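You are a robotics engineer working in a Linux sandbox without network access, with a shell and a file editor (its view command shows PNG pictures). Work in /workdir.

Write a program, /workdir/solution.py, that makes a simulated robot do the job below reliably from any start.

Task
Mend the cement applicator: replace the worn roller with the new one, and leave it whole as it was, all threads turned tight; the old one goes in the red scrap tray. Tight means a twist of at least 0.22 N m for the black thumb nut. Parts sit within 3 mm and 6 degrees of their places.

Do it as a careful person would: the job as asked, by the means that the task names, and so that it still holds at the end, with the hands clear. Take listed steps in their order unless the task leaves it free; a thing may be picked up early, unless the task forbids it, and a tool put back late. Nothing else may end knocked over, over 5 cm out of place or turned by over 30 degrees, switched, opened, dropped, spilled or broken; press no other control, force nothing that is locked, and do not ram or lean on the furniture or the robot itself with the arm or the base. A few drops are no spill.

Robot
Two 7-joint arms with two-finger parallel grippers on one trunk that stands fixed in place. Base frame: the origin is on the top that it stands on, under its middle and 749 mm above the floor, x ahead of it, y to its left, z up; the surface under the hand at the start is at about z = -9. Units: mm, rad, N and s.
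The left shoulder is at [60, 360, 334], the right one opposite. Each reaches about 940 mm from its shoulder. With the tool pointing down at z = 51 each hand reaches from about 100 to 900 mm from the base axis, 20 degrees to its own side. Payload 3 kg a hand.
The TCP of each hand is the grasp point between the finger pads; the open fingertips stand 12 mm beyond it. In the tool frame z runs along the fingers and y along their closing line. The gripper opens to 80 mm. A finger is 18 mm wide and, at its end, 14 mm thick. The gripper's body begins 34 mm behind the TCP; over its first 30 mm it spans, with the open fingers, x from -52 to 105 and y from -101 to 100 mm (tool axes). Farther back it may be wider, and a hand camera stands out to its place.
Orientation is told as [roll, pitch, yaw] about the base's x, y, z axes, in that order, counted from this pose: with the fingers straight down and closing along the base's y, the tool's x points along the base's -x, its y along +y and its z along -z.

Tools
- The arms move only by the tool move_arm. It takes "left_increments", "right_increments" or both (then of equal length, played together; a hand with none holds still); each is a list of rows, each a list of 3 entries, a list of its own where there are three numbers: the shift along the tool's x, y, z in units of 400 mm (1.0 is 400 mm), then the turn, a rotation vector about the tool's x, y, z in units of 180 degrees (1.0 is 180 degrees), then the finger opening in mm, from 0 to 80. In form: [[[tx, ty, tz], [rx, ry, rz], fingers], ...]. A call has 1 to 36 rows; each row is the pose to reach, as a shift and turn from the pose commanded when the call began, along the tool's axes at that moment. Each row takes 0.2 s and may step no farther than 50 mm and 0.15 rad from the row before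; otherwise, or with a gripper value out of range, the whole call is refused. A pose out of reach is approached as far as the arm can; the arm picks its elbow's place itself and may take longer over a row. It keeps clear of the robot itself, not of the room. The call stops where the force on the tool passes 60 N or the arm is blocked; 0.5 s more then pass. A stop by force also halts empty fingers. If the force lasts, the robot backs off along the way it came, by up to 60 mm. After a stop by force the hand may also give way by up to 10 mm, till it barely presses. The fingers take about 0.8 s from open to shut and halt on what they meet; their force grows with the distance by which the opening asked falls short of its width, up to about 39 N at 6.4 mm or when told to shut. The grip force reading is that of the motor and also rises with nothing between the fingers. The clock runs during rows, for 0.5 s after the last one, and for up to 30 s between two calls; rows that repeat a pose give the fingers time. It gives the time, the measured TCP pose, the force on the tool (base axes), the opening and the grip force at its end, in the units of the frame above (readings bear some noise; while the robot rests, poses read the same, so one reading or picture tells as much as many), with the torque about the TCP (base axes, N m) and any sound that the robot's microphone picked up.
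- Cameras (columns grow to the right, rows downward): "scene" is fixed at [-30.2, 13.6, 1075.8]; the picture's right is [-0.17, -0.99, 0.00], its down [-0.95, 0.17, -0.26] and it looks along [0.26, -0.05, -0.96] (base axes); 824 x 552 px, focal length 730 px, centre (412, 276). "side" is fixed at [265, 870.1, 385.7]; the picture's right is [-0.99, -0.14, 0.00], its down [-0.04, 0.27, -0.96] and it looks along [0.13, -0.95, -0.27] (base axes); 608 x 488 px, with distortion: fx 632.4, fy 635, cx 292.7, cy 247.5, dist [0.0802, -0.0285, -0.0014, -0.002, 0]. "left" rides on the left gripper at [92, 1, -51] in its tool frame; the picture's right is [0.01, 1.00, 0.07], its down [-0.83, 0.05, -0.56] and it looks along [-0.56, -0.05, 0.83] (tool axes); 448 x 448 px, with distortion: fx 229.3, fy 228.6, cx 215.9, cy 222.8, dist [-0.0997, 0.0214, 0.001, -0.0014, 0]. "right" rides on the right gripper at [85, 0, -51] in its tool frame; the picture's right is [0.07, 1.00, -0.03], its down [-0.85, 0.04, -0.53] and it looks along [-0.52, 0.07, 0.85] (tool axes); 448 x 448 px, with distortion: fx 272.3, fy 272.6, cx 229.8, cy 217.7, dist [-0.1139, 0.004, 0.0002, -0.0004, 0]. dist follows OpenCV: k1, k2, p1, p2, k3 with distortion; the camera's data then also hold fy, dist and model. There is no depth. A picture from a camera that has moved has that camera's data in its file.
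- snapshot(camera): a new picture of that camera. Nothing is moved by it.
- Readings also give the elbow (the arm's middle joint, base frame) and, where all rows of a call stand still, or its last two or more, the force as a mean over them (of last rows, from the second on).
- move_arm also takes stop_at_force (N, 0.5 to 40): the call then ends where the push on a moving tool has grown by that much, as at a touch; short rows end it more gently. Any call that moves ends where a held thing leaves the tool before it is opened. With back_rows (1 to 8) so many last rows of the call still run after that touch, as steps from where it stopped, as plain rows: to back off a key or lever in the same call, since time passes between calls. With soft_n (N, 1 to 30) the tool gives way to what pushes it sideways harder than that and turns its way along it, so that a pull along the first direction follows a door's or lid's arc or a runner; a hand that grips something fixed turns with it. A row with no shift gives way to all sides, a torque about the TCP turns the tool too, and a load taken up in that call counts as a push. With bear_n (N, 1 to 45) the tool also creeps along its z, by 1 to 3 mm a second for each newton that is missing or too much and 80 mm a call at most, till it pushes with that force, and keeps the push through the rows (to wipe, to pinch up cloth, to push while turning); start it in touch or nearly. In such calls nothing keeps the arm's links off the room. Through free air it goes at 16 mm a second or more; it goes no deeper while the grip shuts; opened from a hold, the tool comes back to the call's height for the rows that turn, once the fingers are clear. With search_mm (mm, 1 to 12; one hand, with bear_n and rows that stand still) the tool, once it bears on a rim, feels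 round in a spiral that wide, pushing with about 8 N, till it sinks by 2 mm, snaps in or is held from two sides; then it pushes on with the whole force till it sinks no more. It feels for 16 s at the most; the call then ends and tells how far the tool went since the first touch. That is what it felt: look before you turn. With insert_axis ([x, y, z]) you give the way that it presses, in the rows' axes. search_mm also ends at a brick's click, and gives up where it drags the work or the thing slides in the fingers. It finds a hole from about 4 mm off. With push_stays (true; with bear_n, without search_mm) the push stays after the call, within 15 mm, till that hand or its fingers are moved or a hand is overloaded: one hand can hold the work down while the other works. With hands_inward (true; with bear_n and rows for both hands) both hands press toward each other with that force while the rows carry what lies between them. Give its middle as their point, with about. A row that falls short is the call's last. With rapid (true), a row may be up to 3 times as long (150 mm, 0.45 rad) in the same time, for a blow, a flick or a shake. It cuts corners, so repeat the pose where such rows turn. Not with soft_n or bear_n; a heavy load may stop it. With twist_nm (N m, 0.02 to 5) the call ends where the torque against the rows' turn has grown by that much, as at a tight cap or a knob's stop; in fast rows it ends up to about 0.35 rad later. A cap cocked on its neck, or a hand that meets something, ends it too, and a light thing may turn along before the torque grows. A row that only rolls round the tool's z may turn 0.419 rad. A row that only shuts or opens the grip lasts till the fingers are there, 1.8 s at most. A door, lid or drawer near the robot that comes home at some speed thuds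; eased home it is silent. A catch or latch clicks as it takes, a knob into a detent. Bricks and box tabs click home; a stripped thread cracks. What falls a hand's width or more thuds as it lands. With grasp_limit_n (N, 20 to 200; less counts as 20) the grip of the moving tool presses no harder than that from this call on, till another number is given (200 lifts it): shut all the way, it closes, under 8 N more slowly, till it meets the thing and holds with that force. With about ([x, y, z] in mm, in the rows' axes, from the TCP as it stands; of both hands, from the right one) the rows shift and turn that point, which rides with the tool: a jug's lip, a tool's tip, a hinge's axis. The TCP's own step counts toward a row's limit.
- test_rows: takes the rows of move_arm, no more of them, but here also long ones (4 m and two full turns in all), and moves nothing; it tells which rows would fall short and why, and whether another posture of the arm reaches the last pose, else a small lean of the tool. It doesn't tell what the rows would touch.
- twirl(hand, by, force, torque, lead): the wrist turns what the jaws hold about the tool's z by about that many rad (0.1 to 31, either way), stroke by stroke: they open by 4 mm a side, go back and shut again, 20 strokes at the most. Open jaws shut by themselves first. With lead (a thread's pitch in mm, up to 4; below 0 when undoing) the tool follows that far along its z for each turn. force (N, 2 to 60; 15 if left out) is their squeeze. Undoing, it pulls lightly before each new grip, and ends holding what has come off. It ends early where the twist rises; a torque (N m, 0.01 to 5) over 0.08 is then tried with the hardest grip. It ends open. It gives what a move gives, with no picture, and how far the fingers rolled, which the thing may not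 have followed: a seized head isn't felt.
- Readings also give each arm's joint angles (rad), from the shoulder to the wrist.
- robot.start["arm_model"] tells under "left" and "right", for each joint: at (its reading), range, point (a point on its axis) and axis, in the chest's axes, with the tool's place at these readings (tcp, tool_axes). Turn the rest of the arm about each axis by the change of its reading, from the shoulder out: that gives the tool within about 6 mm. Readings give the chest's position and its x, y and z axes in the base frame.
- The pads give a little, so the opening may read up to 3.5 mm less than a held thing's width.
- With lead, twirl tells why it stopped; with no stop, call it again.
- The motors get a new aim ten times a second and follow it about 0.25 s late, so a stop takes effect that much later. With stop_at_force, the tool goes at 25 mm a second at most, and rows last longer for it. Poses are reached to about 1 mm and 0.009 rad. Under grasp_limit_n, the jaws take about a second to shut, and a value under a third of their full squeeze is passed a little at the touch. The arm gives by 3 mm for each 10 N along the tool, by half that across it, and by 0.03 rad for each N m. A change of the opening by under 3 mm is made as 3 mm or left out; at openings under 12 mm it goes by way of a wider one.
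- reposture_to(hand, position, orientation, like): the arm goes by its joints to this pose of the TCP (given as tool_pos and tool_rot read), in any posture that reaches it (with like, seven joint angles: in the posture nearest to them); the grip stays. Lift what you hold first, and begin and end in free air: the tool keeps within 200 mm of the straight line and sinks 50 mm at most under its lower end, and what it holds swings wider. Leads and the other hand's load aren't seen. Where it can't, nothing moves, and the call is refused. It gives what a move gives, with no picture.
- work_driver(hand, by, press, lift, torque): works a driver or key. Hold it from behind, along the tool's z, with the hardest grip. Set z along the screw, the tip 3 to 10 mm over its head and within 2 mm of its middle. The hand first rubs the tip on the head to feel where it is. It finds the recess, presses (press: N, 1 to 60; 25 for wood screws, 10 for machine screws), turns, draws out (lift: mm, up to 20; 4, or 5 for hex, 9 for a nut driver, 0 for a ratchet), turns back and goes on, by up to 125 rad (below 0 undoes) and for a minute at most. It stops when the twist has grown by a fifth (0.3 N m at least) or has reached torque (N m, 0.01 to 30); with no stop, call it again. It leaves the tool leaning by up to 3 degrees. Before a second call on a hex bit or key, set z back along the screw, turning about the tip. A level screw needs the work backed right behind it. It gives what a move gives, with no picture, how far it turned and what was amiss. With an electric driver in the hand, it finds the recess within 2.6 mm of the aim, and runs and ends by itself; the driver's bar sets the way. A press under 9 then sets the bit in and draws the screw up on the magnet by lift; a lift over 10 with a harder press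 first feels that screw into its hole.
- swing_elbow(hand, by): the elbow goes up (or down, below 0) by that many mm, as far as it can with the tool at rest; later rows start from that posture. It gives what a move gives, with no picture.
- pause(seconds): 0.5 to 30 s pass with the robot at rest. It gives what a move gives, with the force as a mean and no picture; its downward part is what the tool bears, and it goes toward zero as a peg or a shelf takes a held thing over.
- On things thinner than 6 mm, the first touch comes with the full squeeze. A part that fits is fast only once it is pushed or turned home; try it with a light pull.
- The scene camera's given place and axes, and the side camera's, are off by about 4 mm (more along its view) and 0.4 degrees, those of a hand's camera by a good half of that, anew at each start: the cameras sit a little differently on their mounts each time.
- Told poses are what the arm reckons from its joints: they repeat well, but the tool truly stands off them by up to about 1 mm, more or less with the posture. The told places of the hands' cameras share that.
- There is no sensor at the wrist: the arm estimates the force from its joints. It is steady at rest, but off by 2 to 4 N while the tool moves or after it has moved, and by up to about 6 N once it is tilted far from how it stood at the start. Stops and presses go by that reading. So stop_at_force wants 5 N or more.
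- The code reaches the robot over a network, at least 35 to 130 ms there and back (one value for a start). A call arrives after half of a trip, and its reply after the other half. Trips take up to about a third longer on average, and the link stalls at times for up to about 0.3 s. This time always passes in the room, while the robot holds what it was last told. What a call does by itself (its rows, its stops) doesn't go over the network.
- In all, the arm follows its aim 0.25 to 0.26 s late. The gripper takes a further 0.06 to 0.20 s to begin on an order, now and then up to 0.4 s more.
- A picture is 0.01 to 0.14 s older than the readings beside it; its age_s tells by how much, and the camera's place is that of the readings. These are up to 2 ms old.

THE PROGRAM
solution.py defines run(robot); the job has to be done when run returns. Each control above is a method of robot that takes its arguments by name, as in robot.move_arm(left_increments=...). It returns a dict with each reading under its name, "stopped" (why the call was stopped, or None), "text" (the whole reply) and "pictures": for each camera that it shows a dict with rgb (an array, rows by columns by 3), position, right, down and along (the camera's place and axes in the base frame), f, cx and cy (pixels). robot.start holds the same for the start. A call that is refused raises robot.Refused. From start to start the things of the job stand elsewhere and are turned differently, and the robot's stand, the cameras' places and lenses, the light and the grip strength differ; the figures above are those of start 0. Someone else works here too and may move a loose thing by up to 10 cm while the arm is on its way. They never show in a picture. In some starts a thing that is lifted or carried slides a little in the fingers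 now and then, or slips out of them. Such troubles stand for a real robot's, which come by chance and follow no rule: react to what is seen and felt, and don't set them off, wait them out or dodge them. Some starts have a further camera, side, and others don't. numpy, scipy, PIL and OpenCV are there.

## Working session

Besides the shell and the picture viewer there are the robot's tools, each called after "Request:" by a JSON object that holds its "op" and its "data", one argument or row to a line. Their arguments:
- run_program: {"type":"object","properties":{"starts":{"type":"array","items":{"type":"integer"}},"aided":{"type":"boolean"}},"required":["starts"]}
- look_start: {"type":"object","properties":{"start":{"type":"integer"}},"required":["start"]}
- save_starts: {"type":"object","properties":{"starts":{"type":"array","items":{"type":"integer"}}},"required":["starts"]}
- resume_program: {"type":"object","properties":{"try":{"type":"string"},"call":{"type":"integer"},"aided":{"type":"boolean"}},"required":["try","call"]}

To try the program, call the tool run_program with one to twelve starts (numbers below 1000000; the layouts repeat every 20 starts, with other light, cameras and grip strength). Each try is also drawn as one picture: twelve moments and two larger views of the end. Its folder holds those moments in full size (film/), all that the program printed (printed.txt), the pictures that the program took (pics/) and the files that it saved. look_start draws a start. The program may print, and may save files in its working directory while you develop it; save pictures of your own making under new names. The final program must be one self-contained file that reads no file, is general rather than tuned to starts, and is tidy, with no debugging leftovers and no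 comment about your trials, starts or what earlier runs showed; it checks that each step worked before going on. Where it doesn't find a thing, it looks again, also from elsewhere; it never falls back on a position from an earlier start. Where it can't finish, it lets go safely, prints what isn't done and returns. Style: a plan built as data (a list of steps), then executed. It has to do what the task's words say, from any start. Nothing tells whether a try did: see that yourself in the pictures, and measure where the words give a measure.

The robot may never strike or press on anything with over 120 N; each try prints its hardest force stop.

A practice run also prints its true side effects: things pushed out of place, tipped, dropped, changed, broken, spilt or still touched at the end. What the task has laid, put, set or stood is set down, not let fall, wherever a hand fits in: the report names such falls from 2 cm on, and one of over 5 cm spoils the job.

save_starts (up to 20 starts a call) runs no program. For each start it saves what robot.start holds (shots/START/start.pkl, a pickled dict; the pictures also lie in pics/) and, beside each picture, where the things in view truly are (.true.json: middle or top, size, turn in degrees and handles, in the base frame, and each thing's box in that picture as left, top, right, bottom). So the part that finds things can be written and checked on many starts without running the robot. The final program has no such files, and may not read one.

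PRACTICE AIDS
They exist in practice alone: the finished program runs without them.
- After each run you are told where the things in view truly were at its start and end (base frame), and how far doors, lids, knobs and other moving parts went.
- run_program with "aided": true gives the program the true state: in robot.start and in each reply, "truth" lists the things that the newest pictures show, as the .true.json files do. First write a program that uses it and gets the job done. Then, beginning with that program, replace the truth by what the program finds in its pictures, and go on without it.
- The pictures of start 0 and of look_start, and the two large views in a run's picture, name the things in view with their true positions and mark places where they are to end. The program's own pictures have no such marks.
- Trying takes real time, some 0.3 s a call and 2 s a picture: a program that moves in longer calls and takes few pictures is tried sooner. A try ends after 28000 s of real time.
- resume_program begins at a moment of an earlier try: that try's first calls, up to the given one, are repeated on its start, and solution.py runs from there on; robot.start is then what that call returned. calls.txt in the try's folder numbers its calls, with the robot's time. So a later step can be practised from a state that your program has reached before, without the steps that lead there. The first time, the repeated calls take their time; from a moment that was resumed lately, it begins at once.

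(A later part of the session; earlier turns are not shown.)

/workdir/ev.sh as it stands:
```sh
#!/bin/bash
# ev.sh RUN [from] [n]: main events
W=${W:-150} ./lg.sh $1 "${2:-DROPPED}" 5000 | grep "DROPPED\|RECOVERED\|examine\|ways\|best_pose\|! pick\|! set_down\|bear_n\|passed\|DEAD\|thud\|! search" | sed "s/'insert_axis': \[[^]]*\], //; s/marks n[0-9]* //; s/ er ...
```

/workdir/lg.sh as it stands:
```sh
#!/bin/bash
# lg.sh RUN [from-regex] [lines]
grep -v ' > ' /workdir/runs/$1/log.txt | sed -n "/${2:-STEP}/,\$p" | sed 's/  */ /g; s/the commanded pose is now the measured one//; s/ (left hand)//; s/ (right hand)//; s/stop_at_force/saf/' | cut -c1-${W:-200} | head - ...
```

View /workdir/v/m.png

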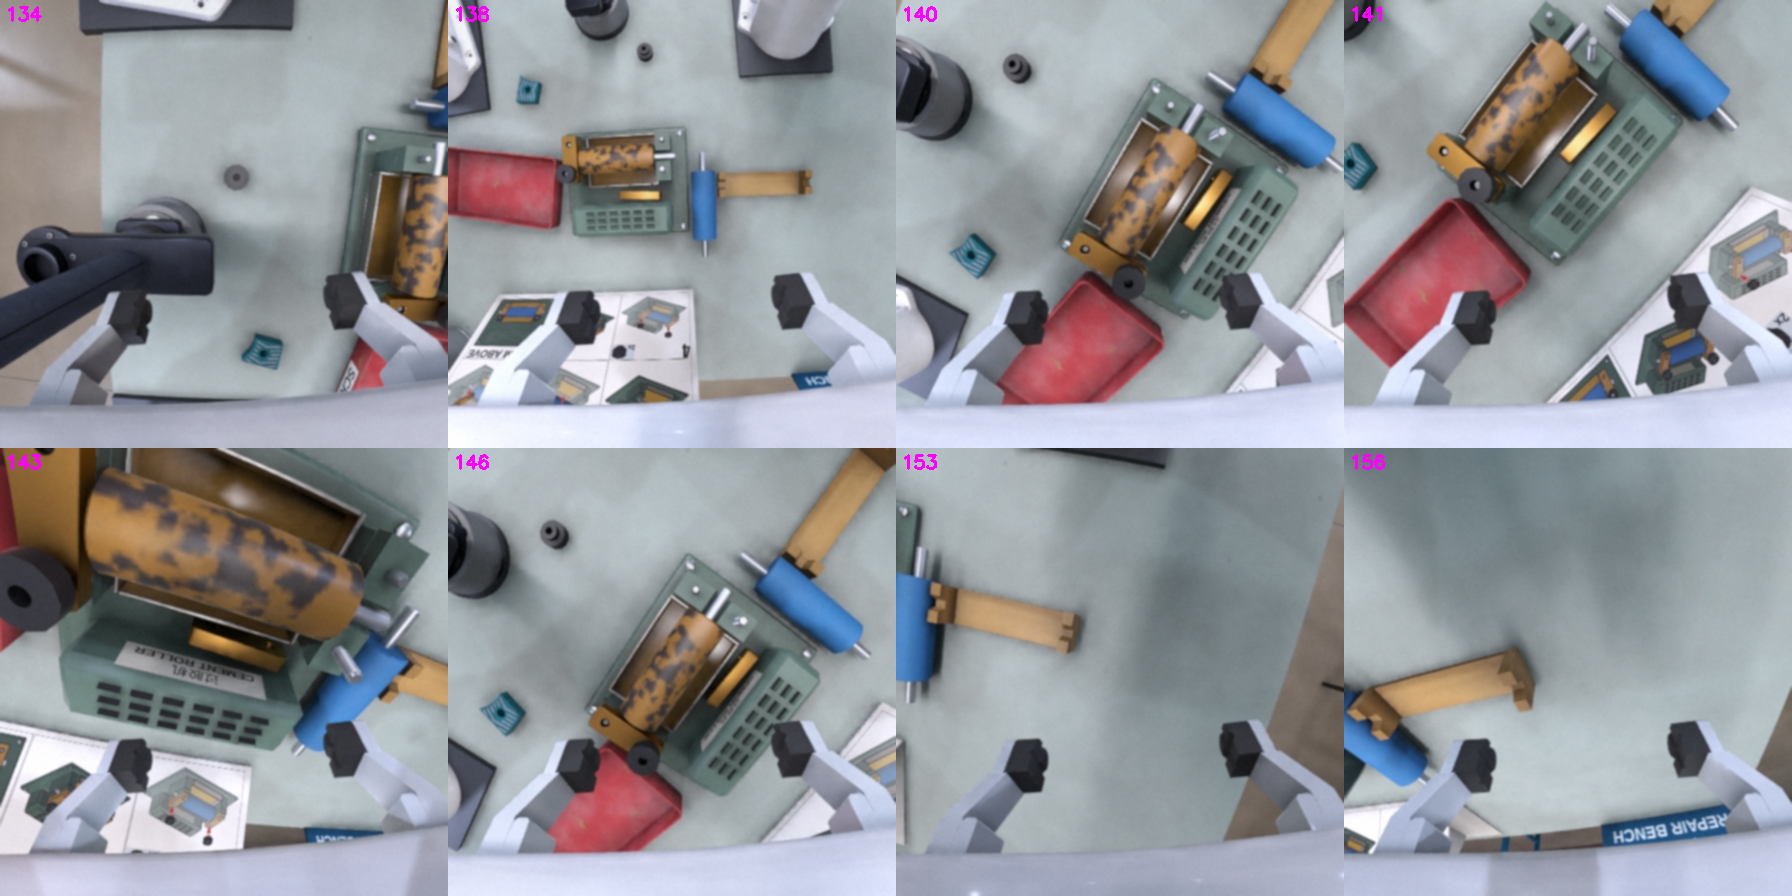

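```bash
cd /workdir && ./ev.sh 018_start19 DROPPED 200 | grep -v "best_pose \. \|thud" | head -n 32; echo; ./ev.sh 018_start12 DROPPED 200 | grep -v "best_pose \. \|thud" | head -n 44; echo;  ./ev.sh 018_start14 DROPPED 500 | grep -v "best_pose \. \|thud" | tail -n 16
```

```text
c193 v63 DROPPED left cap [336.23 148.94 112.78] y90.8 zx4.0 zy3.6
c212 v72 < examine . [340.34 195.47 11.51] y-48.9 zx-0.0 zy-90.0 t90 max0.88 last0.87 TRUE [341.0, 195.0, 12.0] y98.0 t90
c213 v72 < best_pose (left,[340.34 195.47 27.99] y131.1 zx0.0 zy0.0) tests 5
c213 v72 ways [[-2.0, -24.0, 0.0], [5.0, -24.0, 0.0], [2.0, 24.0, 0.0], [11.0, -22.0, 0.0]]
c214 v72 < best_pose (left,[340.34 195.47 35.91] y150.0 zx-0.0 zy0.0) tests 6
c237 v81 < examine . [340.03 175.46 11.51] y133.8 zx0.0 zy90.0 t90 max0.85 last0.84 TRUE [340.0, 175.0, 12.0] y134.0 t90
c238 v81 < best_pose (left,[340.03 175.45 27.98] y133.8 zx0.0 zy0.0) tests 7
c259 v87 < best_pose (left,[380.92 379.54 26.73] y-179.9 zx-0.2 zy-28.6) tests 8
c285 v97 < examine . [380.6 372.86 6.17] y179.7 zx-0.0 zy-0.0 t0 max0.97 last0.97 TRUE [381.0, 373.0, 6.0] y-90.0 t180
c286 v97 < best_pose (left,[411.1 372.7 14.72] y179.7 zx-0.0 zy0.0) tests 9
c305 v103 RECOVERED left cap attempts 1
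c307 v103 DROPPED left cap [349.53 151.32 137.91] y158.2 zx34.8 zy11.8
c326 v112 < examine . [317.32 251.08 6.18] y-51.2 zx0.0 zy0.0 t0 max0.97 last0.96 TRUE [318.0, 251.0, 6.0] y39.0 t0
c327 v112 < best_pose (left,[336.41 227.3 14.74] y128.8 zx-0.0 zy0.0) tests 10
c343 v116 ! pick Trouble('the hand met something on its way to the left cap')
c351 v119 < best_pose (left,[317.39 250.99 14.74] y128.7 zx-0.0 zy-0.0) tests 11
c371 v125 < best_pose (left,[309.94 122.82 15.19] y120.0 zx0.8 zy-0.0) tests 12
c386 v130 < best_pose (left,[325.59 96.19 14.71] y120.2 zx-0.0 zy-0.0) tests 13
c405 v136 RECOVERED left cap attempts 2
c407 v136 DROPPED left cap [422.52 153.09 128.01] y92.2 zx47.2 zy12.9
c426 v145 < examine . [310.68 122.68 6.18] y-59.8 zx0.0 zy-0.0 t0 max0.38 last0.29 
c438 v151 < examine . [310.68 122.68 6.18] y-59.8 zx0.0 zy-0.0 t0 max0.38 last0.38 
c457 v160 < examine . [310.68 122.68 6.18] y-59.8 zx0.0 zy-0.0 t0 max0.42 last0.38 
c469 v166 < examine . [310.68 122.68 6.18] y-59.8 zx0.0 zy-0.0 t0 max0.44 last0.43 
c481 v172 < examine . [310.68 122.68 6.18] y-59.8 zx0.0 zy-0.0 t0 max0.42 last0.37 
c500 v181 < examine . [310.68 122.68 6.18] y-59.8 zx0.0 zy-0.0 t0 max0.46 last0.39 
c512 v187 < examine . [310.68 122.68 6.18] y-59.8 zx0.0 zy-0.0 t0 max0.35 last0.29 
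c525 v193 < examine . [310.68 122.68 6.18] y-59.8 zx0.0 zy-0.0 t0 max0.24 last0.17 
c525 v193 ! search Trouble('the left cap is nowhere to be seen')
c525 v193 ! pick Trouble('the left cap is nowhere to be seen')
c544 v202 < examine . [310.68 122.68 6.18] y-59.8 zx0.0 zy-0.0 t0 max0.41 last0.38 
c556 v208 < examine . [310.68 122.68 6.18] y-59.8 zx0.0 zy-0.0 t0 max0.38 last0.34 

c190 v62 DROPPED right cap [ 406.42 -299.48 130.91] y-130.4 zx45.8 zy0.1
c209 v71 < examine . [ 322.64 -307.6 8.07] y65.7 zx-0.3 zy-1.1 t1 max0.86 last0.86 TRUE [323.0, -307.0, 8.0] y156.0 t0
c212 v71 < best_pose (right,[ 335.51 -278.62 18.22] y-114.5 zx8.9 zy-1.1) tests 7
c212 v71 ways [[-21.0, -126.0, 0.0], [15.0, 19.0, 0.0], [2.0, -24.0, 0.0], [10.0, 22.0, 0.0]]
c214 v71 < best_pose (right,[ 325.71 -309.37 29.11] y-30.0 zx-17.2 zy0.0) tests 9
c218 v71 # move_arm {'bear_n': 7, 'saf': 20} stopped in row 8: to
c239 v80 < examine . [ 323.29 -314.63 7.78] y-114.3 zx0.1 zy-0.6 t1 max0.87 last0.86 TRUE [324.0, -315.0, 8.0] y156.0 t0
c240 v80 < best_pose (right,[ 335.77 -287.23 16.16] y-114.3 zx0.1 zy0.6) tests 10
c251 v84 ! pick Trouble('the right arm does not get there')
c259 v87 < best_pose (right,[ 322.75 -316.19 18.07] y-114.4 zx-8.5 zy0.6) tests 11
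c272 v91 ! pick Trouble('the hand met something on its way to the right cap')
c283 v94 < best_pose (left,[ 335.09 -288.59 18.02] y65.6 zx8.5 zy-0.6) tests 12
c283 v94 ways [[-21.0, -126.0, -0.0], [2.0, -24.0, 0.0], [-26.0, -58.0, -0.0], [8.0, -22.0, 0.0]]
c284 v94 < best_pose (right,[ 329.61 -300.47 26.81] y-30.0 zx-0.0 zy0.0) tests 13
c288 v94 # move_arm {'bear_n': 7, 'saf': 20} stopped in row
c309 v103 < examine . [ 325. -331.95 8.13] y66.4 zx-0.4 zy0.9 t1 max0.85 last0.78 TRUE [325.0, -332.0, 8.0] y156.0 t0
c310 v103 < best_pose (right,[ 337.19 -304.36 16.35] y-113.6 zx0.4 zy0.9) tests 14
c321 v107 ! pick Trouble('the right arm does not get there')
c329 v110 < best_pose (right,[ 325.67 -330.81 18.41] y-113.4 zx9.0 zy0.9) tests 15
c345 v115 ! pick Trouble('the right cap is not where it was')
c346 v115 DEAD right cap
c353 v118 < best_pose (right,[160.11 -54.67 13.03] y-69.0 zx-0.0 zy0.0) tests 16
c371 v124 RECOVERED right nut attempts 1
c373 v124 DROPPED right nut [226.72 1.35 139.9 ] y-38.4 zx-0.0 zy0.0
c396 v133 < examine . [160.44 -55.12 6.52] y120.8 zx-0.0 zy0.0 t0 max0.39 last0.29 TRUE [56.0, -24.0, 7.0] y-167.0 t180
c417 v142 < examine . [160.44 -55.12 6.52] y120.8 zx-0.0 zy0.0 t0 max0.53 last0.53 TRUE [56.0, -24.0, 7.0] y-167.0 t180
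c429 v148 < examine . [160.44 -55.12 6.52] y120.8 zx-0.0 zy0.0 t0 max0.28 last0.2 TRUE [56.0, -24.0, 7.0] y-167.0 t180
c442 v154 < examine . [160.44 -55.12 6.52] y120.8 zx-0.0 zy0.0 t0 max0.32 last0.17 TRUE [56.0, -24.0, 7.0] y-167.0 t180
c461 v163 < examine . [160.44 -55.12 6.52] y120.8 zx-0.0 zy0.0 t0 max0.3 last0.23 TRUE [56.0, -24.0, 7.0] y-167.0 t180
c476 v169 < examine . [160.44 -55.12 6.52] y120.8 zx-0.0 zy0.0 t0 max0.38 last0.27 TRUE [56.0, -24.0, 7.0] y-167.0 t180
c488 v175 < examine . [160.44 -55.12 6.52] y120.8 zx-0.0 zy0.0 t0 max0.0 last0.0 TRUE [56.0, -24.0, 7.0] y-167.0 t180
c488 v175 ! search Trouble('the right nut is nowhere to be seen')
c488 v175 ! pick Trouble('the right nut is nowhere to be seen')
c513 v184 < examine . [160.44 -55.12 6.52] y120.8 zx-0.0 zy0.0 t0 max0.36 last0.26 TRUE [56.0, -24.0, 7.0] y-167.0 t180
c525 v190 < examine . [497.29 -26.02 104.74] y177.6 zx-62.2 zy1.3 t118 max0.8 last0.36 TRUE [324.0, 93.0, 89.0] y-2.0 t0
c526 v190 < best_pose (right,[500.49 -25.98 106.15] y-179.4 zx-11.5 zy0.0) tests 17
c526 v190 ways [[-20.0, 13.0, 0.0], [-21.0, -11.0, 0.0], [-22.0, 24.0, 0.0], [-23.0, 7.0, 0.0]]
c527 v190 < best_pose (right,[497.29 -26.02 131.19] y180.0 zx-0.0 zy0.0) tests 18
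c553 v199 < examine . [497.29 -26.02 104.74] y177.6 zx-62.2 zy1.3 t118 max0.48 last0.35 TRUE [324.0, 93.0, 89.0] y-2.0 t0
c565 v205 < examine . [497.29 -26.02 104.74] y177.6 zx-62.2 zy1.3 t118 max0.26 last0.21 TRUE [324.0, 93.0, 89.0] y-2.0 t0
c578 v211 < examine . [497.29 -26.02 104.74] y177.6 zx-62.2 zy1.3 t118 max0.24 last0.23 TRUE [324.0, 93.0, 89.0] y-2.0 t0
c599 v220 < examine . [497.29 -26.02 104.74] y177.6 zx-62.2 zy1.3 t118 max0.45 last0.44 TRUE [324.0, 93.0, 89.0] y-2.0 t0
c611 v226 < examine . [497.29 -26.02 104.74] y177.6 zx-62.2 zy1.3 t118 max0.51 last0.36 TRUE [324.0, 93.0, 89.0] y-2.0 t0
c623 v232 < examine . [497.29 -26.02 104.74] y177.6 zx-62.2 zy1.3 t118 max0.19 last0.16 TRUE [324.0, 93.0, 89.0] y-2.0 t0

c1254 v335 ways [[26.0, -30.0, 0.0], [11.0, -22.0, 0.0], [33.0, -22.0, 0.0], [5.0, -24.0, 0.0]]
c1259 v335 < best_pose (left,[ 26.76 -34.43 67.77] y150.0 zx51.6 zy0.0) tests 291
c1284 v344 < examine . [ 18.62 -29.73 38.72] y101.4 zx-72.5 zy-3.3 t107 max0.29 last0.25 
c1296 v350 < examine . [ 18.62 -29.73 38.72] y101.4 zx-72.5 zy-3.3 t107 max0.51 last0.46 
c1308 v356 < examine . [ 18.62 -29.73 38.72] y101.4 zx-72.5 zy-3.3 t107 max0.23 last0.11 
c1327 v365 < examine . [ 20.78 -36.3 63.14] y99.6 zx-55.6 zy4.3 t56 max0.6 last0.56 
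c1448 v365 ! pick Trouble('no grasp of the right nut is clear and in reach')
c1477 v377 < examine . [ 20.78 -36.3 63.14] y99.6 zx-55.6 zy4.3 t56 max0.48 last0.36 
c1489 v383 < examine . [ -5.25 -85.25 4. ] y132.9 zx-17.8 zy14.8 t23 max0.89 last0.82 
c1547 v383 < best_pose (left,[ -4.15 -85.73 15.16] y120.7 zx25.8 zy0.0) tests 467
c1547 v383 ways [[-23.0, -5.0, 0.0], [-21.0, -11.0, 0.0], [-18.0, -16.0, 0.0], [-13.0, -20.0, 0.0]]
c1767 v389 < best_pose (left,[169.91 -23.11 16.17] y120.0 zx26.8 zy-0.0) tests 668
c1790 v399 < examine . [167.17 -19.27 5.9 ] y-135.1 zx0.0 zy0.0 t0 max0.94 last0.94 
c1793 v399 < best_pose (right,[167.17 -19.27 12.4 ] y-149.1 zx-0.0 zy0.0) tests 669
c1812 v405 RECOVERED right nut attempts 4
c1813 v405 < best_pose (right,[ 501.72 -377.58 12.89] y-180.0 zx-0.4 zy-0.0) tests 670
```

```bash
cd /workdir && wc -l src/*.py devtail.py droptail.py && cat build.sh && cat src/a_head.py src/b_shapes.py
```

```text
   76 src/a_head.py
  130 src/b_shapes.py
  255 src/c_vision.py
  407 src/c_w_parts.py
  239 src/d_arm.py
  686 src/e_job.py
  104 devtail.py
   37 droptail.py
 1934 total
#!/bin/bash
cd /workdir; cat src/a_head.py src/b_shapes.py src/c_vision.py src/c_w_parts.py src/d_arm.py src/e_job.py > solution.py
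[ "$1" = final ] || cat devtail.py >> solution.py
python3 -m py_compile solution.py; date
"""Replace the worn roller of the cement applicator.

The hand cameras are calibrated on the applicator itself.  Every part is found by its colour
and measured by fitting a solid model to the edges in the picture: where it lies, again in
the fingers, and once more in its new place.  Poses are 4 x 4 matrices; units are mm and rad.
"""
import functools
import itertools
import math

import cv2
import numpy as np
from scipy import ndimage
from scipy.spatial.transform import Rotation

HANDS = ("left", "right")
SIDE = {"left": 1.0, "right": -1.0}


class Trouble(Exception):
    """A step did not come out as it should."""


# ---------------------------------------------------------------- poses

def shift(x=0.0, y=0.0, z=0.0):
    pose = np.eye(4)
    pose[:3, 3] = x, y, z
    return pose


def turn(x=0.0, y=0.0, z=0.0):
    pose = np.eye(4)
    pose[:3, :3] = cv2.Rodrigues(np.array([x, y, z], float))[0]
    return pose


def nudge(six):
    return shift(*six[:3]) @ turn(*six[3:6])


def inverse(pose):
    return np.linalg.inv(pose)


def apply(pose, points):
    return np.asarray(points, float) @ pose[:3, :3].T + pose[:3, 3]


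def place_of(pose):
    return pose[:3, 3].copy()


def rotation_of(pose):
    return Rotation.from_matrix(pose[:3, :3]).as_rotvec()


def heading_of(pose):
    return math.atan2(pose[1, 0], pose[0, 0])


def wrap(angle):
    return (angle + math.pi) % (2 * math.pi) - math.pi


def length(vector):
    return float(np.linalg.norm(vector))


DOWN = turn(y=math.pi)


def tool_pose(point, yaw, pitch=0.0):
    return shift(*point) @ turn(z=yaw) @ turn(y=pitch) @ DOWN


# ---------------------------------------------------------------- solid models

class Prism:
    """A convex outline (anticlockwise) drawn out from `low` to `high` along the z of `pose`."""

    def __init__(self, outline, low, high, pose=np.eye(4), holes=()):
        outline = np.asarray(outline, float)
        sides = np.roll(outline, -1, axis=0) - outline
        spans = np.linalg.norm(sides, axis=1)
        normals = np.c_[sides[:, 1] / spans, -sides[:, 0] / spans, np.zeros(len(spans))]
        up = np.array([0.0, 0.0, 1.0])
        ends = np.cumsum(spans)
        edges = []
        for z, face in ((low, -up), (high, up)):
            for way in np.arange(0.7, ends[-1], 2.0):
                k = np.searchsorted(ends, way)
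                along = sides[k] / spans[k]
                x, y = outline[k] + sides[k] - along * (ends[k] - way)
                edges.append([x, y, z, *along, 0, *face, *normals[k], 1])
            for (x, y, radius), (c, s) in itertools.product(holes, circle(1.0, 16)):
                edges.append([x + radius * c, y + radius * s, z, -s, c, 0, *face, *face, 1])
        for k, z in itertools.product(range(len(outline)), np.arange(low + 1, high, 2.0)):
            sharp = normals[k] @ normals[k - 1] < 0.5
            edges.append([*outline[k], z, *up, *normals[k - 1], *normals[k], sharp])
        edges = np.array(edges)
        axes = pose[:3, :3].T
        self.points = apply(pose, edges[:, :3])
        self.tangents = edges[:, 3:6] @ axes
        self.faces = edges[:, 6:9] @ axes, edges[:, 9:12] @ axes
        self.sharp = edges[:, 12] > 0
        self.corners = apply(pose, [[*xy, z] for z in (low, high) for xy in outline])
        self.normals = np.vstack([normals, -up, up]) @ axes
        on_faces = np.vstack([self.corners[:len(outline)], self.corners[[0, -1]]])
        self.offsets = np.sum(self.normals * on_faces, axis=1)

    def edges_seen_from(self, eye):
        first, second = (np.sum(face * (eye - self.points), axis=1) > 0 for face in self.faces)
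        seen = np.where(self.sharp, first | second, first ^ second)
        return self.points[seen], self.tangents[seen]

    def hides(self, points, eye):
        depth = points @ self.normals.T - self.offsets + 0.3
        rate = (eye - points) @ self.normals.T + 1e-9
        crossing = -depth / rate
        enters = np.where(rate < 0, crossing, 0.0).max(axis=1, initial=0.0)
        leaves = np.where(rate > 0, crossing, 1.0).min(axis=1, initial=1.0)
        return enters < leaves

    def gap_to(self, points):
        return (points @ self.normals.T - self.offsets).max(axis=1)


def circle(radius, count=32):
    angles = (np.arange(count) + 0.5) * 2 * math.pi / count
    return radius * np.c_[np.cos(angles), np.sin(angles)]


def oblong(x0, x1, y0, y1, radius=0.0):
    corners = np.array([[x1 - radius, y1 - radius], [x0 + radius, y1 - radius],
                        [x0 + radius, y0 + radius], [x1 - radius, y0 + radius]])
    return np.repeat(corners, 4, axis=0) + circle(radius, 16) if radius else corners


def box(x0, x1, y0, y1, z0, z1):
    return Prism(oblong(x0, x1, y0, y1), z0, z1)


def resize(factor):
    return np.diag([factor, factor, factor, 1.0])


# A shape is a list of prisms, and a body is a pair of a shape and its pose.  The applicator's
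# frame lies on the bench under the roller's middle: x to the studs, y along the roller.
BEARING_Y, STUD_X, AXLE_Z, BEARING_TOP, CAP_TOP, STUD_TOP = 74.3, 23.8, 57.3, 64.3, 78.1, 89.0
TRAY_FLOOR, TRAY_RIM = 4.0, 40.0
ALONG_X = turn(y=math.pi / 2)
NUT = [Prism(circle(14.55), -2.5, 9.5, holes=[(0, 0, 4.05)]), Prism(circle(8.5), -9.5, -2.5)]
CAP = [Prism(oblong(-37.6, 37.6, -11.85, 11.85, 4.0), -6.7, 6.7,
             holes=[(-STUD_X, 0, 4.45), (STUD_X, 0, 4.45)])]
ROLLER = [Prism(circle(21.9), -59.5, 59.5, ALONG_X), Prism(circle(5.9, 16), -94, 94, ALONG_X)]
FRAME = [box(-60, 134, -119, 119, 0, 8),
         box(-37.6, 37.6, BEARING_Y - 12, BEARING_Y + 12, 8, BEARING_TOP),
         box(-37.6, 37.6, -BEARING_Y - 12, 12 - BEARING_Y, 8, BEARING_TOP),
         box(-44, -41, -62, 62, 8, 35), box(41, 44, -62, 62, 8, 35),
         box(67, 127, -80, 80, 8, 64)]
STUDS = [Prism(circle(4.5, 8), BEARING_TOP, STUD_TOP, shift(STUD_X, side * BEARING_Y))
         for side in (1, -1)]
HULL = [box(-40, 130, -100, 100, 0, 99)]
SHEET = [Prism(oblong(0, 322, -210, 210), -0.5, 0, turn(y=-0.96))]
LEAFLET = [Prism([(0, 0), (193, 0), (187, 266)], -230, 230, turn(x=math.pi / 2))]
TIN = [Prism(circle(56), 0, 128)]
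FINGER = [Prism([(-12, 0), (5, 0), (5, 16), (-12, 13)], -9, 9, ALONG_X),
          Prism([(3, 6), (34, 12), (34, 27), (18, 27), (3, 16)], -11, 11, ALONG_X)]
PALM = [box(-30, 25, -102, 102, -112, -34), Prism(circle(48, 8), -240, -105)]
FITTINGS = [box(55, 110, -22, 22, -92, -38), box(-52, -30, -22, 22, -110, -48)]


def gripper(tool, opening):
    finger = shift(y=opening / 2)
    return [(FINGER, tool @ finger), (FINGER, tool @ turn(z=math.pi) @ finger), (PALM, tool)]


@functools.lru_cache
def gripper_skin(opening):
    """Points on the hand's outside, in the tool's frame."""
    fingers = [apply(pose, prism.points[::3])
               for shape, pose in gripper(np.eye(4), opening)[:2] for prism in shape]
    return np.vstack([*fingers, grid(-30, 25, -102, 102, 11, -34), grid(55, 110, -22, 22, 11, -38),
                      *(prism.points[::10] for prism in PALM + FITTINGS),
                      *(prism.corners for prism in PALM + FITTINGS)])


@functools.lru_cache
def gripper_sweep(opening):
    """Those points, with more for the hand's way in and for the fingertips' way as they shut."""
    skin = gripper_skin(opening)
    return np.vstack([skin, skin[::3] - [0, 0, 70], grid(-8, 8, -opening / 2, opening / 2, 2, 10)])


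def tray_walls(halves):
    x, y = halves
    return [box(*sides, -TRAY_RIM, 0) for sides in (
        (-x, x, y - 4, y), (-x, x, -y, 4 - y), (x - 4, x, -y, y), (-x, 4 - x, -y, y))]


def gap_between(points, bodies):
    return min((prism.gap_to(apply(inverse(pose), points)).min()
                for shape, pose in bodies for prism in shape), default=math.inf)
```

```bash
cd /workdir && cat src/c_vision.py
```

```text
# ---------------------------------------------------------------- pictures

def grid(x0, x1, y0, y1, pitch, height=0.0):
    x, y = np.mgrid[x0:x1 + 1e-6:pitch, y0:y1 + 1e-6:pitch]
    return np.c_[x.ravel(), y.ravel(), np.full(x.size, height)]


CELL = 2.5
MAP = grid(-50, 800, -700, 700, CELL).reshape(round(850 / CELL) + 1, -1, 3)


class View:
    """One picture with its camera.  `screens` are the bodies known to stand in the view."""

    def __init__(self, picture, eye=np.eye(4), screens=(), tint=None):
        axes = np.array([picture[key] for key in ("right", "down", "along")], float).T
        self.told = shift(*picture["position"])
        self.told[:3, :3] = Rotation.from_matrix(axes).as_matrix()
        self.pose = self.told @ eye
        self.focal = np.array([picture["f"], picture.get("fy", picture["f"])])
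        self.centre = np.array([picture["cx"], picture["cy"]]) - 0.5
        self.lens = np.array(picture.get("dist", np.zeros(5)), float)
        self.rgb = cv2.GaussianBlur(np.asarray(picture["rgb"], np.float32), (0, 0), 0.7)
        self.size = np.array(self.rgb.shape[1::-1])
        self.screens = list(screens)
        self.masks = {}
        self.tint = self.bench_colour() if tint is None else tint

    def project(self, points):
        """Pixels of the points, and which of them lie in the picture."""
        local = (np.asarray(points, float) - self.pose[:3, 3]) @ self.pose[:3, :3]
        flat = local[:, :2] / np.maximum(local[:, 2:], 1.0)
        x, y = flat.T
        r2 = np.minimum(x * x + y * y, 2.6)
        k1, k2, p1, p2, k3 = self.lens
        bent = flat * (1 + r2 * (k1 + r2 * (k2 + r2 * k3)))[:, None]
        bent += (r2 < 2.6)[:, None] * np.c_[2 * p1 * x * y + p2 * (r2 + 2 * x * x),
                                            p1 * (r2 + 2 * y * y) + 2 * p2 * x * y]
        pixels = bent * self.focal + self.centre
        inside = np.all((pixels > 2) & (pixels < self.size - 3), axis=1)
        return pixels, inside & (local[:, 2] > 10) & (r2 < 2.6)

    def on_plane(self, pixels, height):
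        """Where the pixels' rays meet the level plane at `height`."""
        bent = (np.asarray(pixels, float).reshape(-1, 1, 2) - self.centre) / self.focal
        flat = cv2.undistortPoints(bent, np.eye(3), self.lens).reshape(-1, 2)
        rays = np.c_[flat, np.ones(len(flat))] @ self.pose[:3, :3].T
        return self.pose[:3, 3] + rays * (height - self.pose[2, 3]) / np.minimum(rays[:, 2:], -0.02)

    def hidden(self, points, bodies=()):
        hidden = np.zeros(len(points), bool)
        for shape, pose in [*self.screens, *bodies]:
            local = apply(inverse(pose), np.vstack([points, self.pose[:3, 3]]))
            for prism in shape:
                hidden |= prism.hides(local[:-1], local[-1])
        return hidden

    def sample(self, image, points, bodies=()):
        """The image's values at the points, and which of the points are in plain sight."""
        values, inside = self.values_at(image, points)
        return values, inside & ~self.hidden(points, bodies)

    def values_at(self, image, points):
        pixels, inside = self.project(points)
        columns, rows = np.clip(np.rint(pixels), 0, self.size - 1).astype(int).T
        return image[rows, columns], inside

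    def silhouette(self, bodies, margin):
        """The pixels that the bodies cover, with a margin of so many more."""
        image = np.zeros(self.rgb.shape[:2], np.uint8)
        for shape, pose in bodies:
            for pixels, inside in (self.project(apply(pose, prism.points)) for prism in shape):
                if inside.sum() > 2:
                    cv2.fillConvexPoly(image, cv2.convexHull(np.int32(pixels[inside])), 1)
        return cv2.dilate(image, np.ones((2 * margin + 1, 2 * margin + 1))) > 0

    def changed_since(self, earlier):
        """The pixels that differ from a view taken earlier from much the same place."""
        pixels = np.indices(self.rgb.shape[:2])[::-1].reshape(2, -1).T
        then = earlier.project(self.on_plane(pixels, 20))[0].reshape(*self.rgb.shape[:2], 2)
        old = np.log(cv2.remap(earlier.rgb, then.astype(np.float32), None, cv2.INTER_LINEAR,
                               borderMode=cv2.BORDER_REPLICATE) + 12)
        new = np.log(self.rgb + 12)
        new -= np.median(new - old, axis=(0, 1))
        near = np.ones((3, 3))
        changed = np.maximum(new - cv2.dilate(old, near), cv2.erode(old, near) - new).max(axis=2)
        return cv2.dilate(cv2.medianBlur(changed, 3), near) > 0.17

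    def bench_colour(self):
        colours, seen = self.sample(self.rgb, grid(100, 500, -500, 500, 10))
        return np.median(colours[seen], axis=0)

    def mask(self, colour):
        if colour not in self.masks:
            self.masks[colour] = self.pixels_in(colour)
        return self.masks[colour]

    def pixels_in(self, colour):
        """The pixels of a colour, judged against the bench's own; "bench" is the bare bench."""
        rgb = self.rgb / self.tint + 0.02
        warm, yellow = np.log(rgb[..., 0] / rgb[..., 1]), np.log(rgb[..., 1] / rgb[..., 2])
        light = rgb.mean(axis=2)
        if colour == "orange":
            return (yellow > 0.18) & (warm + yellow > 0.33) & (yellow > 0.5 * warm)
        if colour == "red":
            return (warm > 0.3) & (yellow < 0.45 * warm) | (warm > 0.85)
        if colour == "blue":
            return (warm < -0.25) & (yellow < -0.2)
        if colour == "black":
            around = cv2.morphologyEx(np.minimum(light, 1.0), cv2.MORPH_CLOSE, np.ones((71, 71)))
            return (light < 0.8 * around) & (np.abs(warm - 0.04) < 0.11) & (yellow < 0.07)
        if colour == "smooth":
            blurred = cv2.GaussianBlur(np.log(rgb), (0, 0), 1.0)
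            return cv2.morphologyEx(blurred, cv2.MORPH_GRADIENT, np.ones((3, 3))).max(axis=2) < 0.09
        return (np.hypot(warm, yellow) < 0.14) & self.mask("smooth") & (np.abs(light - 1) < 0.5)

    def from_above(self, image, height):
        """An image laid out over MAP, as if all that it shows lay at `height`."""
        values, seen = self.sample(image, MAP.reshape(-1, 3) + [0, 0, height])
        return (values * seen).reshape(MAP.shape[:2]).astype(np.float32)

    def find_edges(self, pixels, normals, reach):
        """How far along each normal the nearest clear edge lies, and whether there is one."""
        steps = np.arange(-reach - 1.5, reach + 1.6, 0.5)
        tangents = normals[:, ::-1] * [1, -1]
        across = pixels[:, None] + steps[None, :, None] * normals[:, None]
        profile = np.mean([cv2.remap(self.rgb, (across + k * tangents[:, None]).astype(np.float32),
                                     None, cv2.INTER_LINEAR, borderMode=cv2.BORDER_REPLICATE)
                           for k in (-1.2, 0, 1.2)], axis=0)
        slope = np.linalg.norm(profile[:, 2:] - profile[:, :-2], axis=2)
        before, here, after = slope[:, :-2], slope[:, 1:-1], slope[:, 2:]
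        contrast = here / (profile[:, 2:-2].mean(axis=2) + 60)
        offsets = steps[2:-2] + 0.25 * (after - before) / np.maximum(2 * here - before - after, 1e-3)
        peaks = (here >= before) & (here > after) & (contrast > 0.04)
        merit = peaks * np.minimum(contrast, 0.25) * np.exp(-(steps[2:-2] / reach) ** 2)
        best = np.arange(len(pixels)), merit.argmax(axis=1)
        return offsets[best], merit[best] > 0


def match_edges(view, bodies, others, reach):
    """Pair the visible edge points of the bodies with edges in the picture."""
    owners, points, world, ahead = [], [], [], []
    for number, (shape, pose) in enumerate(bodies):
        for prism in shape:
            local, tangents = prism.edges_seen_from(apply(inverse(pose), view.pose[:3, 3]))
            owners += [number] * len(local)
            points.append(local)
            world.append(apply(pose, local))
            ahead.append(apply(pose, local + 0.2 * tangents))
    owners, points, world = np.array(owners, int), np.vstack(points), np.vstack(world)
    pixels, seen = view.project(world)
    seen &= ~view.hidden(world, [*bodies, *others])
    along = (view.project(np.vstack(ahead))[0] - pixels)[seen]
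    normals = along[:, ::-1] * [1, -1] / (np.linalg.norm(along, axis=1, keepdims=True) + 1e-9)
    if not seen.any():
        return owners[seen], points[seen], normals, np.zeros(0), 0
    offsets, found = view.find_edges(pixels[seen], normals, reach)
    levels = np.sum(pixels[seen] * normals, axis=1) + offsets
    return owners[seen][found], points[seen][found], normals[found], levels[found], seen.sum()


def fit_edges(views, model, spread, others=(), reaches=(7, 5, 3.5, 2.5, 1.5), start=None):
    """Fit `model`, which turns numbers near zero (give or take `spread`) into bodies and may
    also move the cameras.  Gives the numbers and the share of model edges found in place."""
    spread = np.asarray(spread, float)
    values = np.zeros(len(spread)) if start is None else np.asarray(start, float) / spread

    def misses(values):
        poses = np.array([pose for _, pose in model(values * spread)])
        result = []
        for view, (owners, points, normals, levels, _) in zip(views, matches):
            world = np.einsum("nij,nj->ni", poses[owners, :3, :3], points) + poses[owners, :3, 3]
            result.append(np.sum(view.project(world)[0] * normals, axis=1) - levels)
        return np.concatenate(result)

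    for reach in reaches:
        bodies = model(values * spread)
        matches = [match_edges(view, bodies, others, reach) for view in views]
        miss = misses(values)
        slopes = np.array([misses(values + step) - miss
                           for step in 1e-3 * np.eye(len(values))]) / 1e-3
        for _ in range(5):
            weighted = slopes / (1 + (miss / (0.3 * reach)) ** 2)
            step = -np.linalg.solve(weighted @ slopes.T + np.eye(len(values)),
                                    weighted @ miss + values)
            values, miss = values + step, miss + step @ slopes
    expected = sum(match[4] for match in matches)
    return values * spread, np.sum(np.abs(misses(values)) < 1.0) / max(expected, 40)


def outline_from_above(bodies, cells):
    """The bodies' shadow on a square of map cells round the origin."""
    image = np.zeros((2 * cells + 1, 2 * cells + 1), np.uint8)
    for shape, pose in bodies:
        for prism in shape:
            corners = (apply(pose, prism.corners)[:, 1::-1] / CELL + cells) * 16
            cv2.fillConvexPoly(image, cv2.convexHull(corners.astype(np.int32)), 1, shift=4)
    return image


def likeness(layout, bodies, cells):
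    """For each map cell, how much better the bodies' shadow is filled than its surroundings."""
    inside = outline_from_above(bodies, cells)
    ring = cv2.dilate(inside, np.ones((9, 9))) - cv2.dilate(inside, np.ones((3, 3)))
    return cv2.filter2D(layout, -1, inside / inside.sum() - ring / ring.sum(),
                        borderType=cv2.BORDER_CONSTANT)


def peaks_of(scores, least):
    """(score, layer, place) of the best spots in a stack of maps, the best first."""
    best = scores.max(axis=0)
    cells = np.argwhere((best == ndimage.maximum_filter(best, 11)) & (best > least))
    peaks = []
    for row, column in sorted(cells.tolist(), key=lambda cell: -best[tuple(cell)]):
        if all(length(MAP[row, column] - place) > 15 for _, _, place in peaks):
            peaks.append((best[row, column], scores[:, row, column].argmax(), MAP[row, column]))
    return peaks


def block(corner, cells, pitch):
    return np.indices(cells).reshape(3, -1).T * pitch + corner


def agreement(clues, points, bodies):
    """From 0 to 1, how well the (view, mask) clues agree that each point is filled."""
    hits = np.array([np.logical_and(*view.values_at(mask, points)) for view, mask in clues])
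    some = hits.any(axis=0)
    seen = np.array([view.sample(mask, points[some], bodies)[1] for view, mask in clues])
    ayes, noes = np.sum(seen & hits[:, some], axis=0), np.sum(seen & ~hits[:, some], axis=0)
    filled = np.zeros(len(points), np.float32)
    filled[some] = ayes / (ayes + 4 * noes + 1)
    return filled


class Clutter:
    """The room round a point that the views cannot show to be empty or a known body."""

    PITCH, CELLS = 6.0, (52, 52, 24)

    def __init__(self, views, bodies, middle, floor):
        self.corner = np.array([middle[0] - 156, middle[1] - 156, floor + 4])
        points = block(self.corner, self.CELLS, self.PITCH)
        shown, empty = np.zeros((2, len(points)), bool)
        for view in views:
            plain = view.mask("bench") | view.silhouette(bodies, 4)
            values, seen = view.sample(plain, points, bodies)
            shown |= seen
            empty |= seen & values
        self.filled = np.pad((shown & ~empty).reshape(self.CELLS), 1)

    def count(self, points):
        cells = np.rint((points - self.corner) / self.PITCH).astype(int) + 1
        return int(self.filled[tuple(np.clip(cells, 0, np.add(self.CELLS, 1)).T)].sum())
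```

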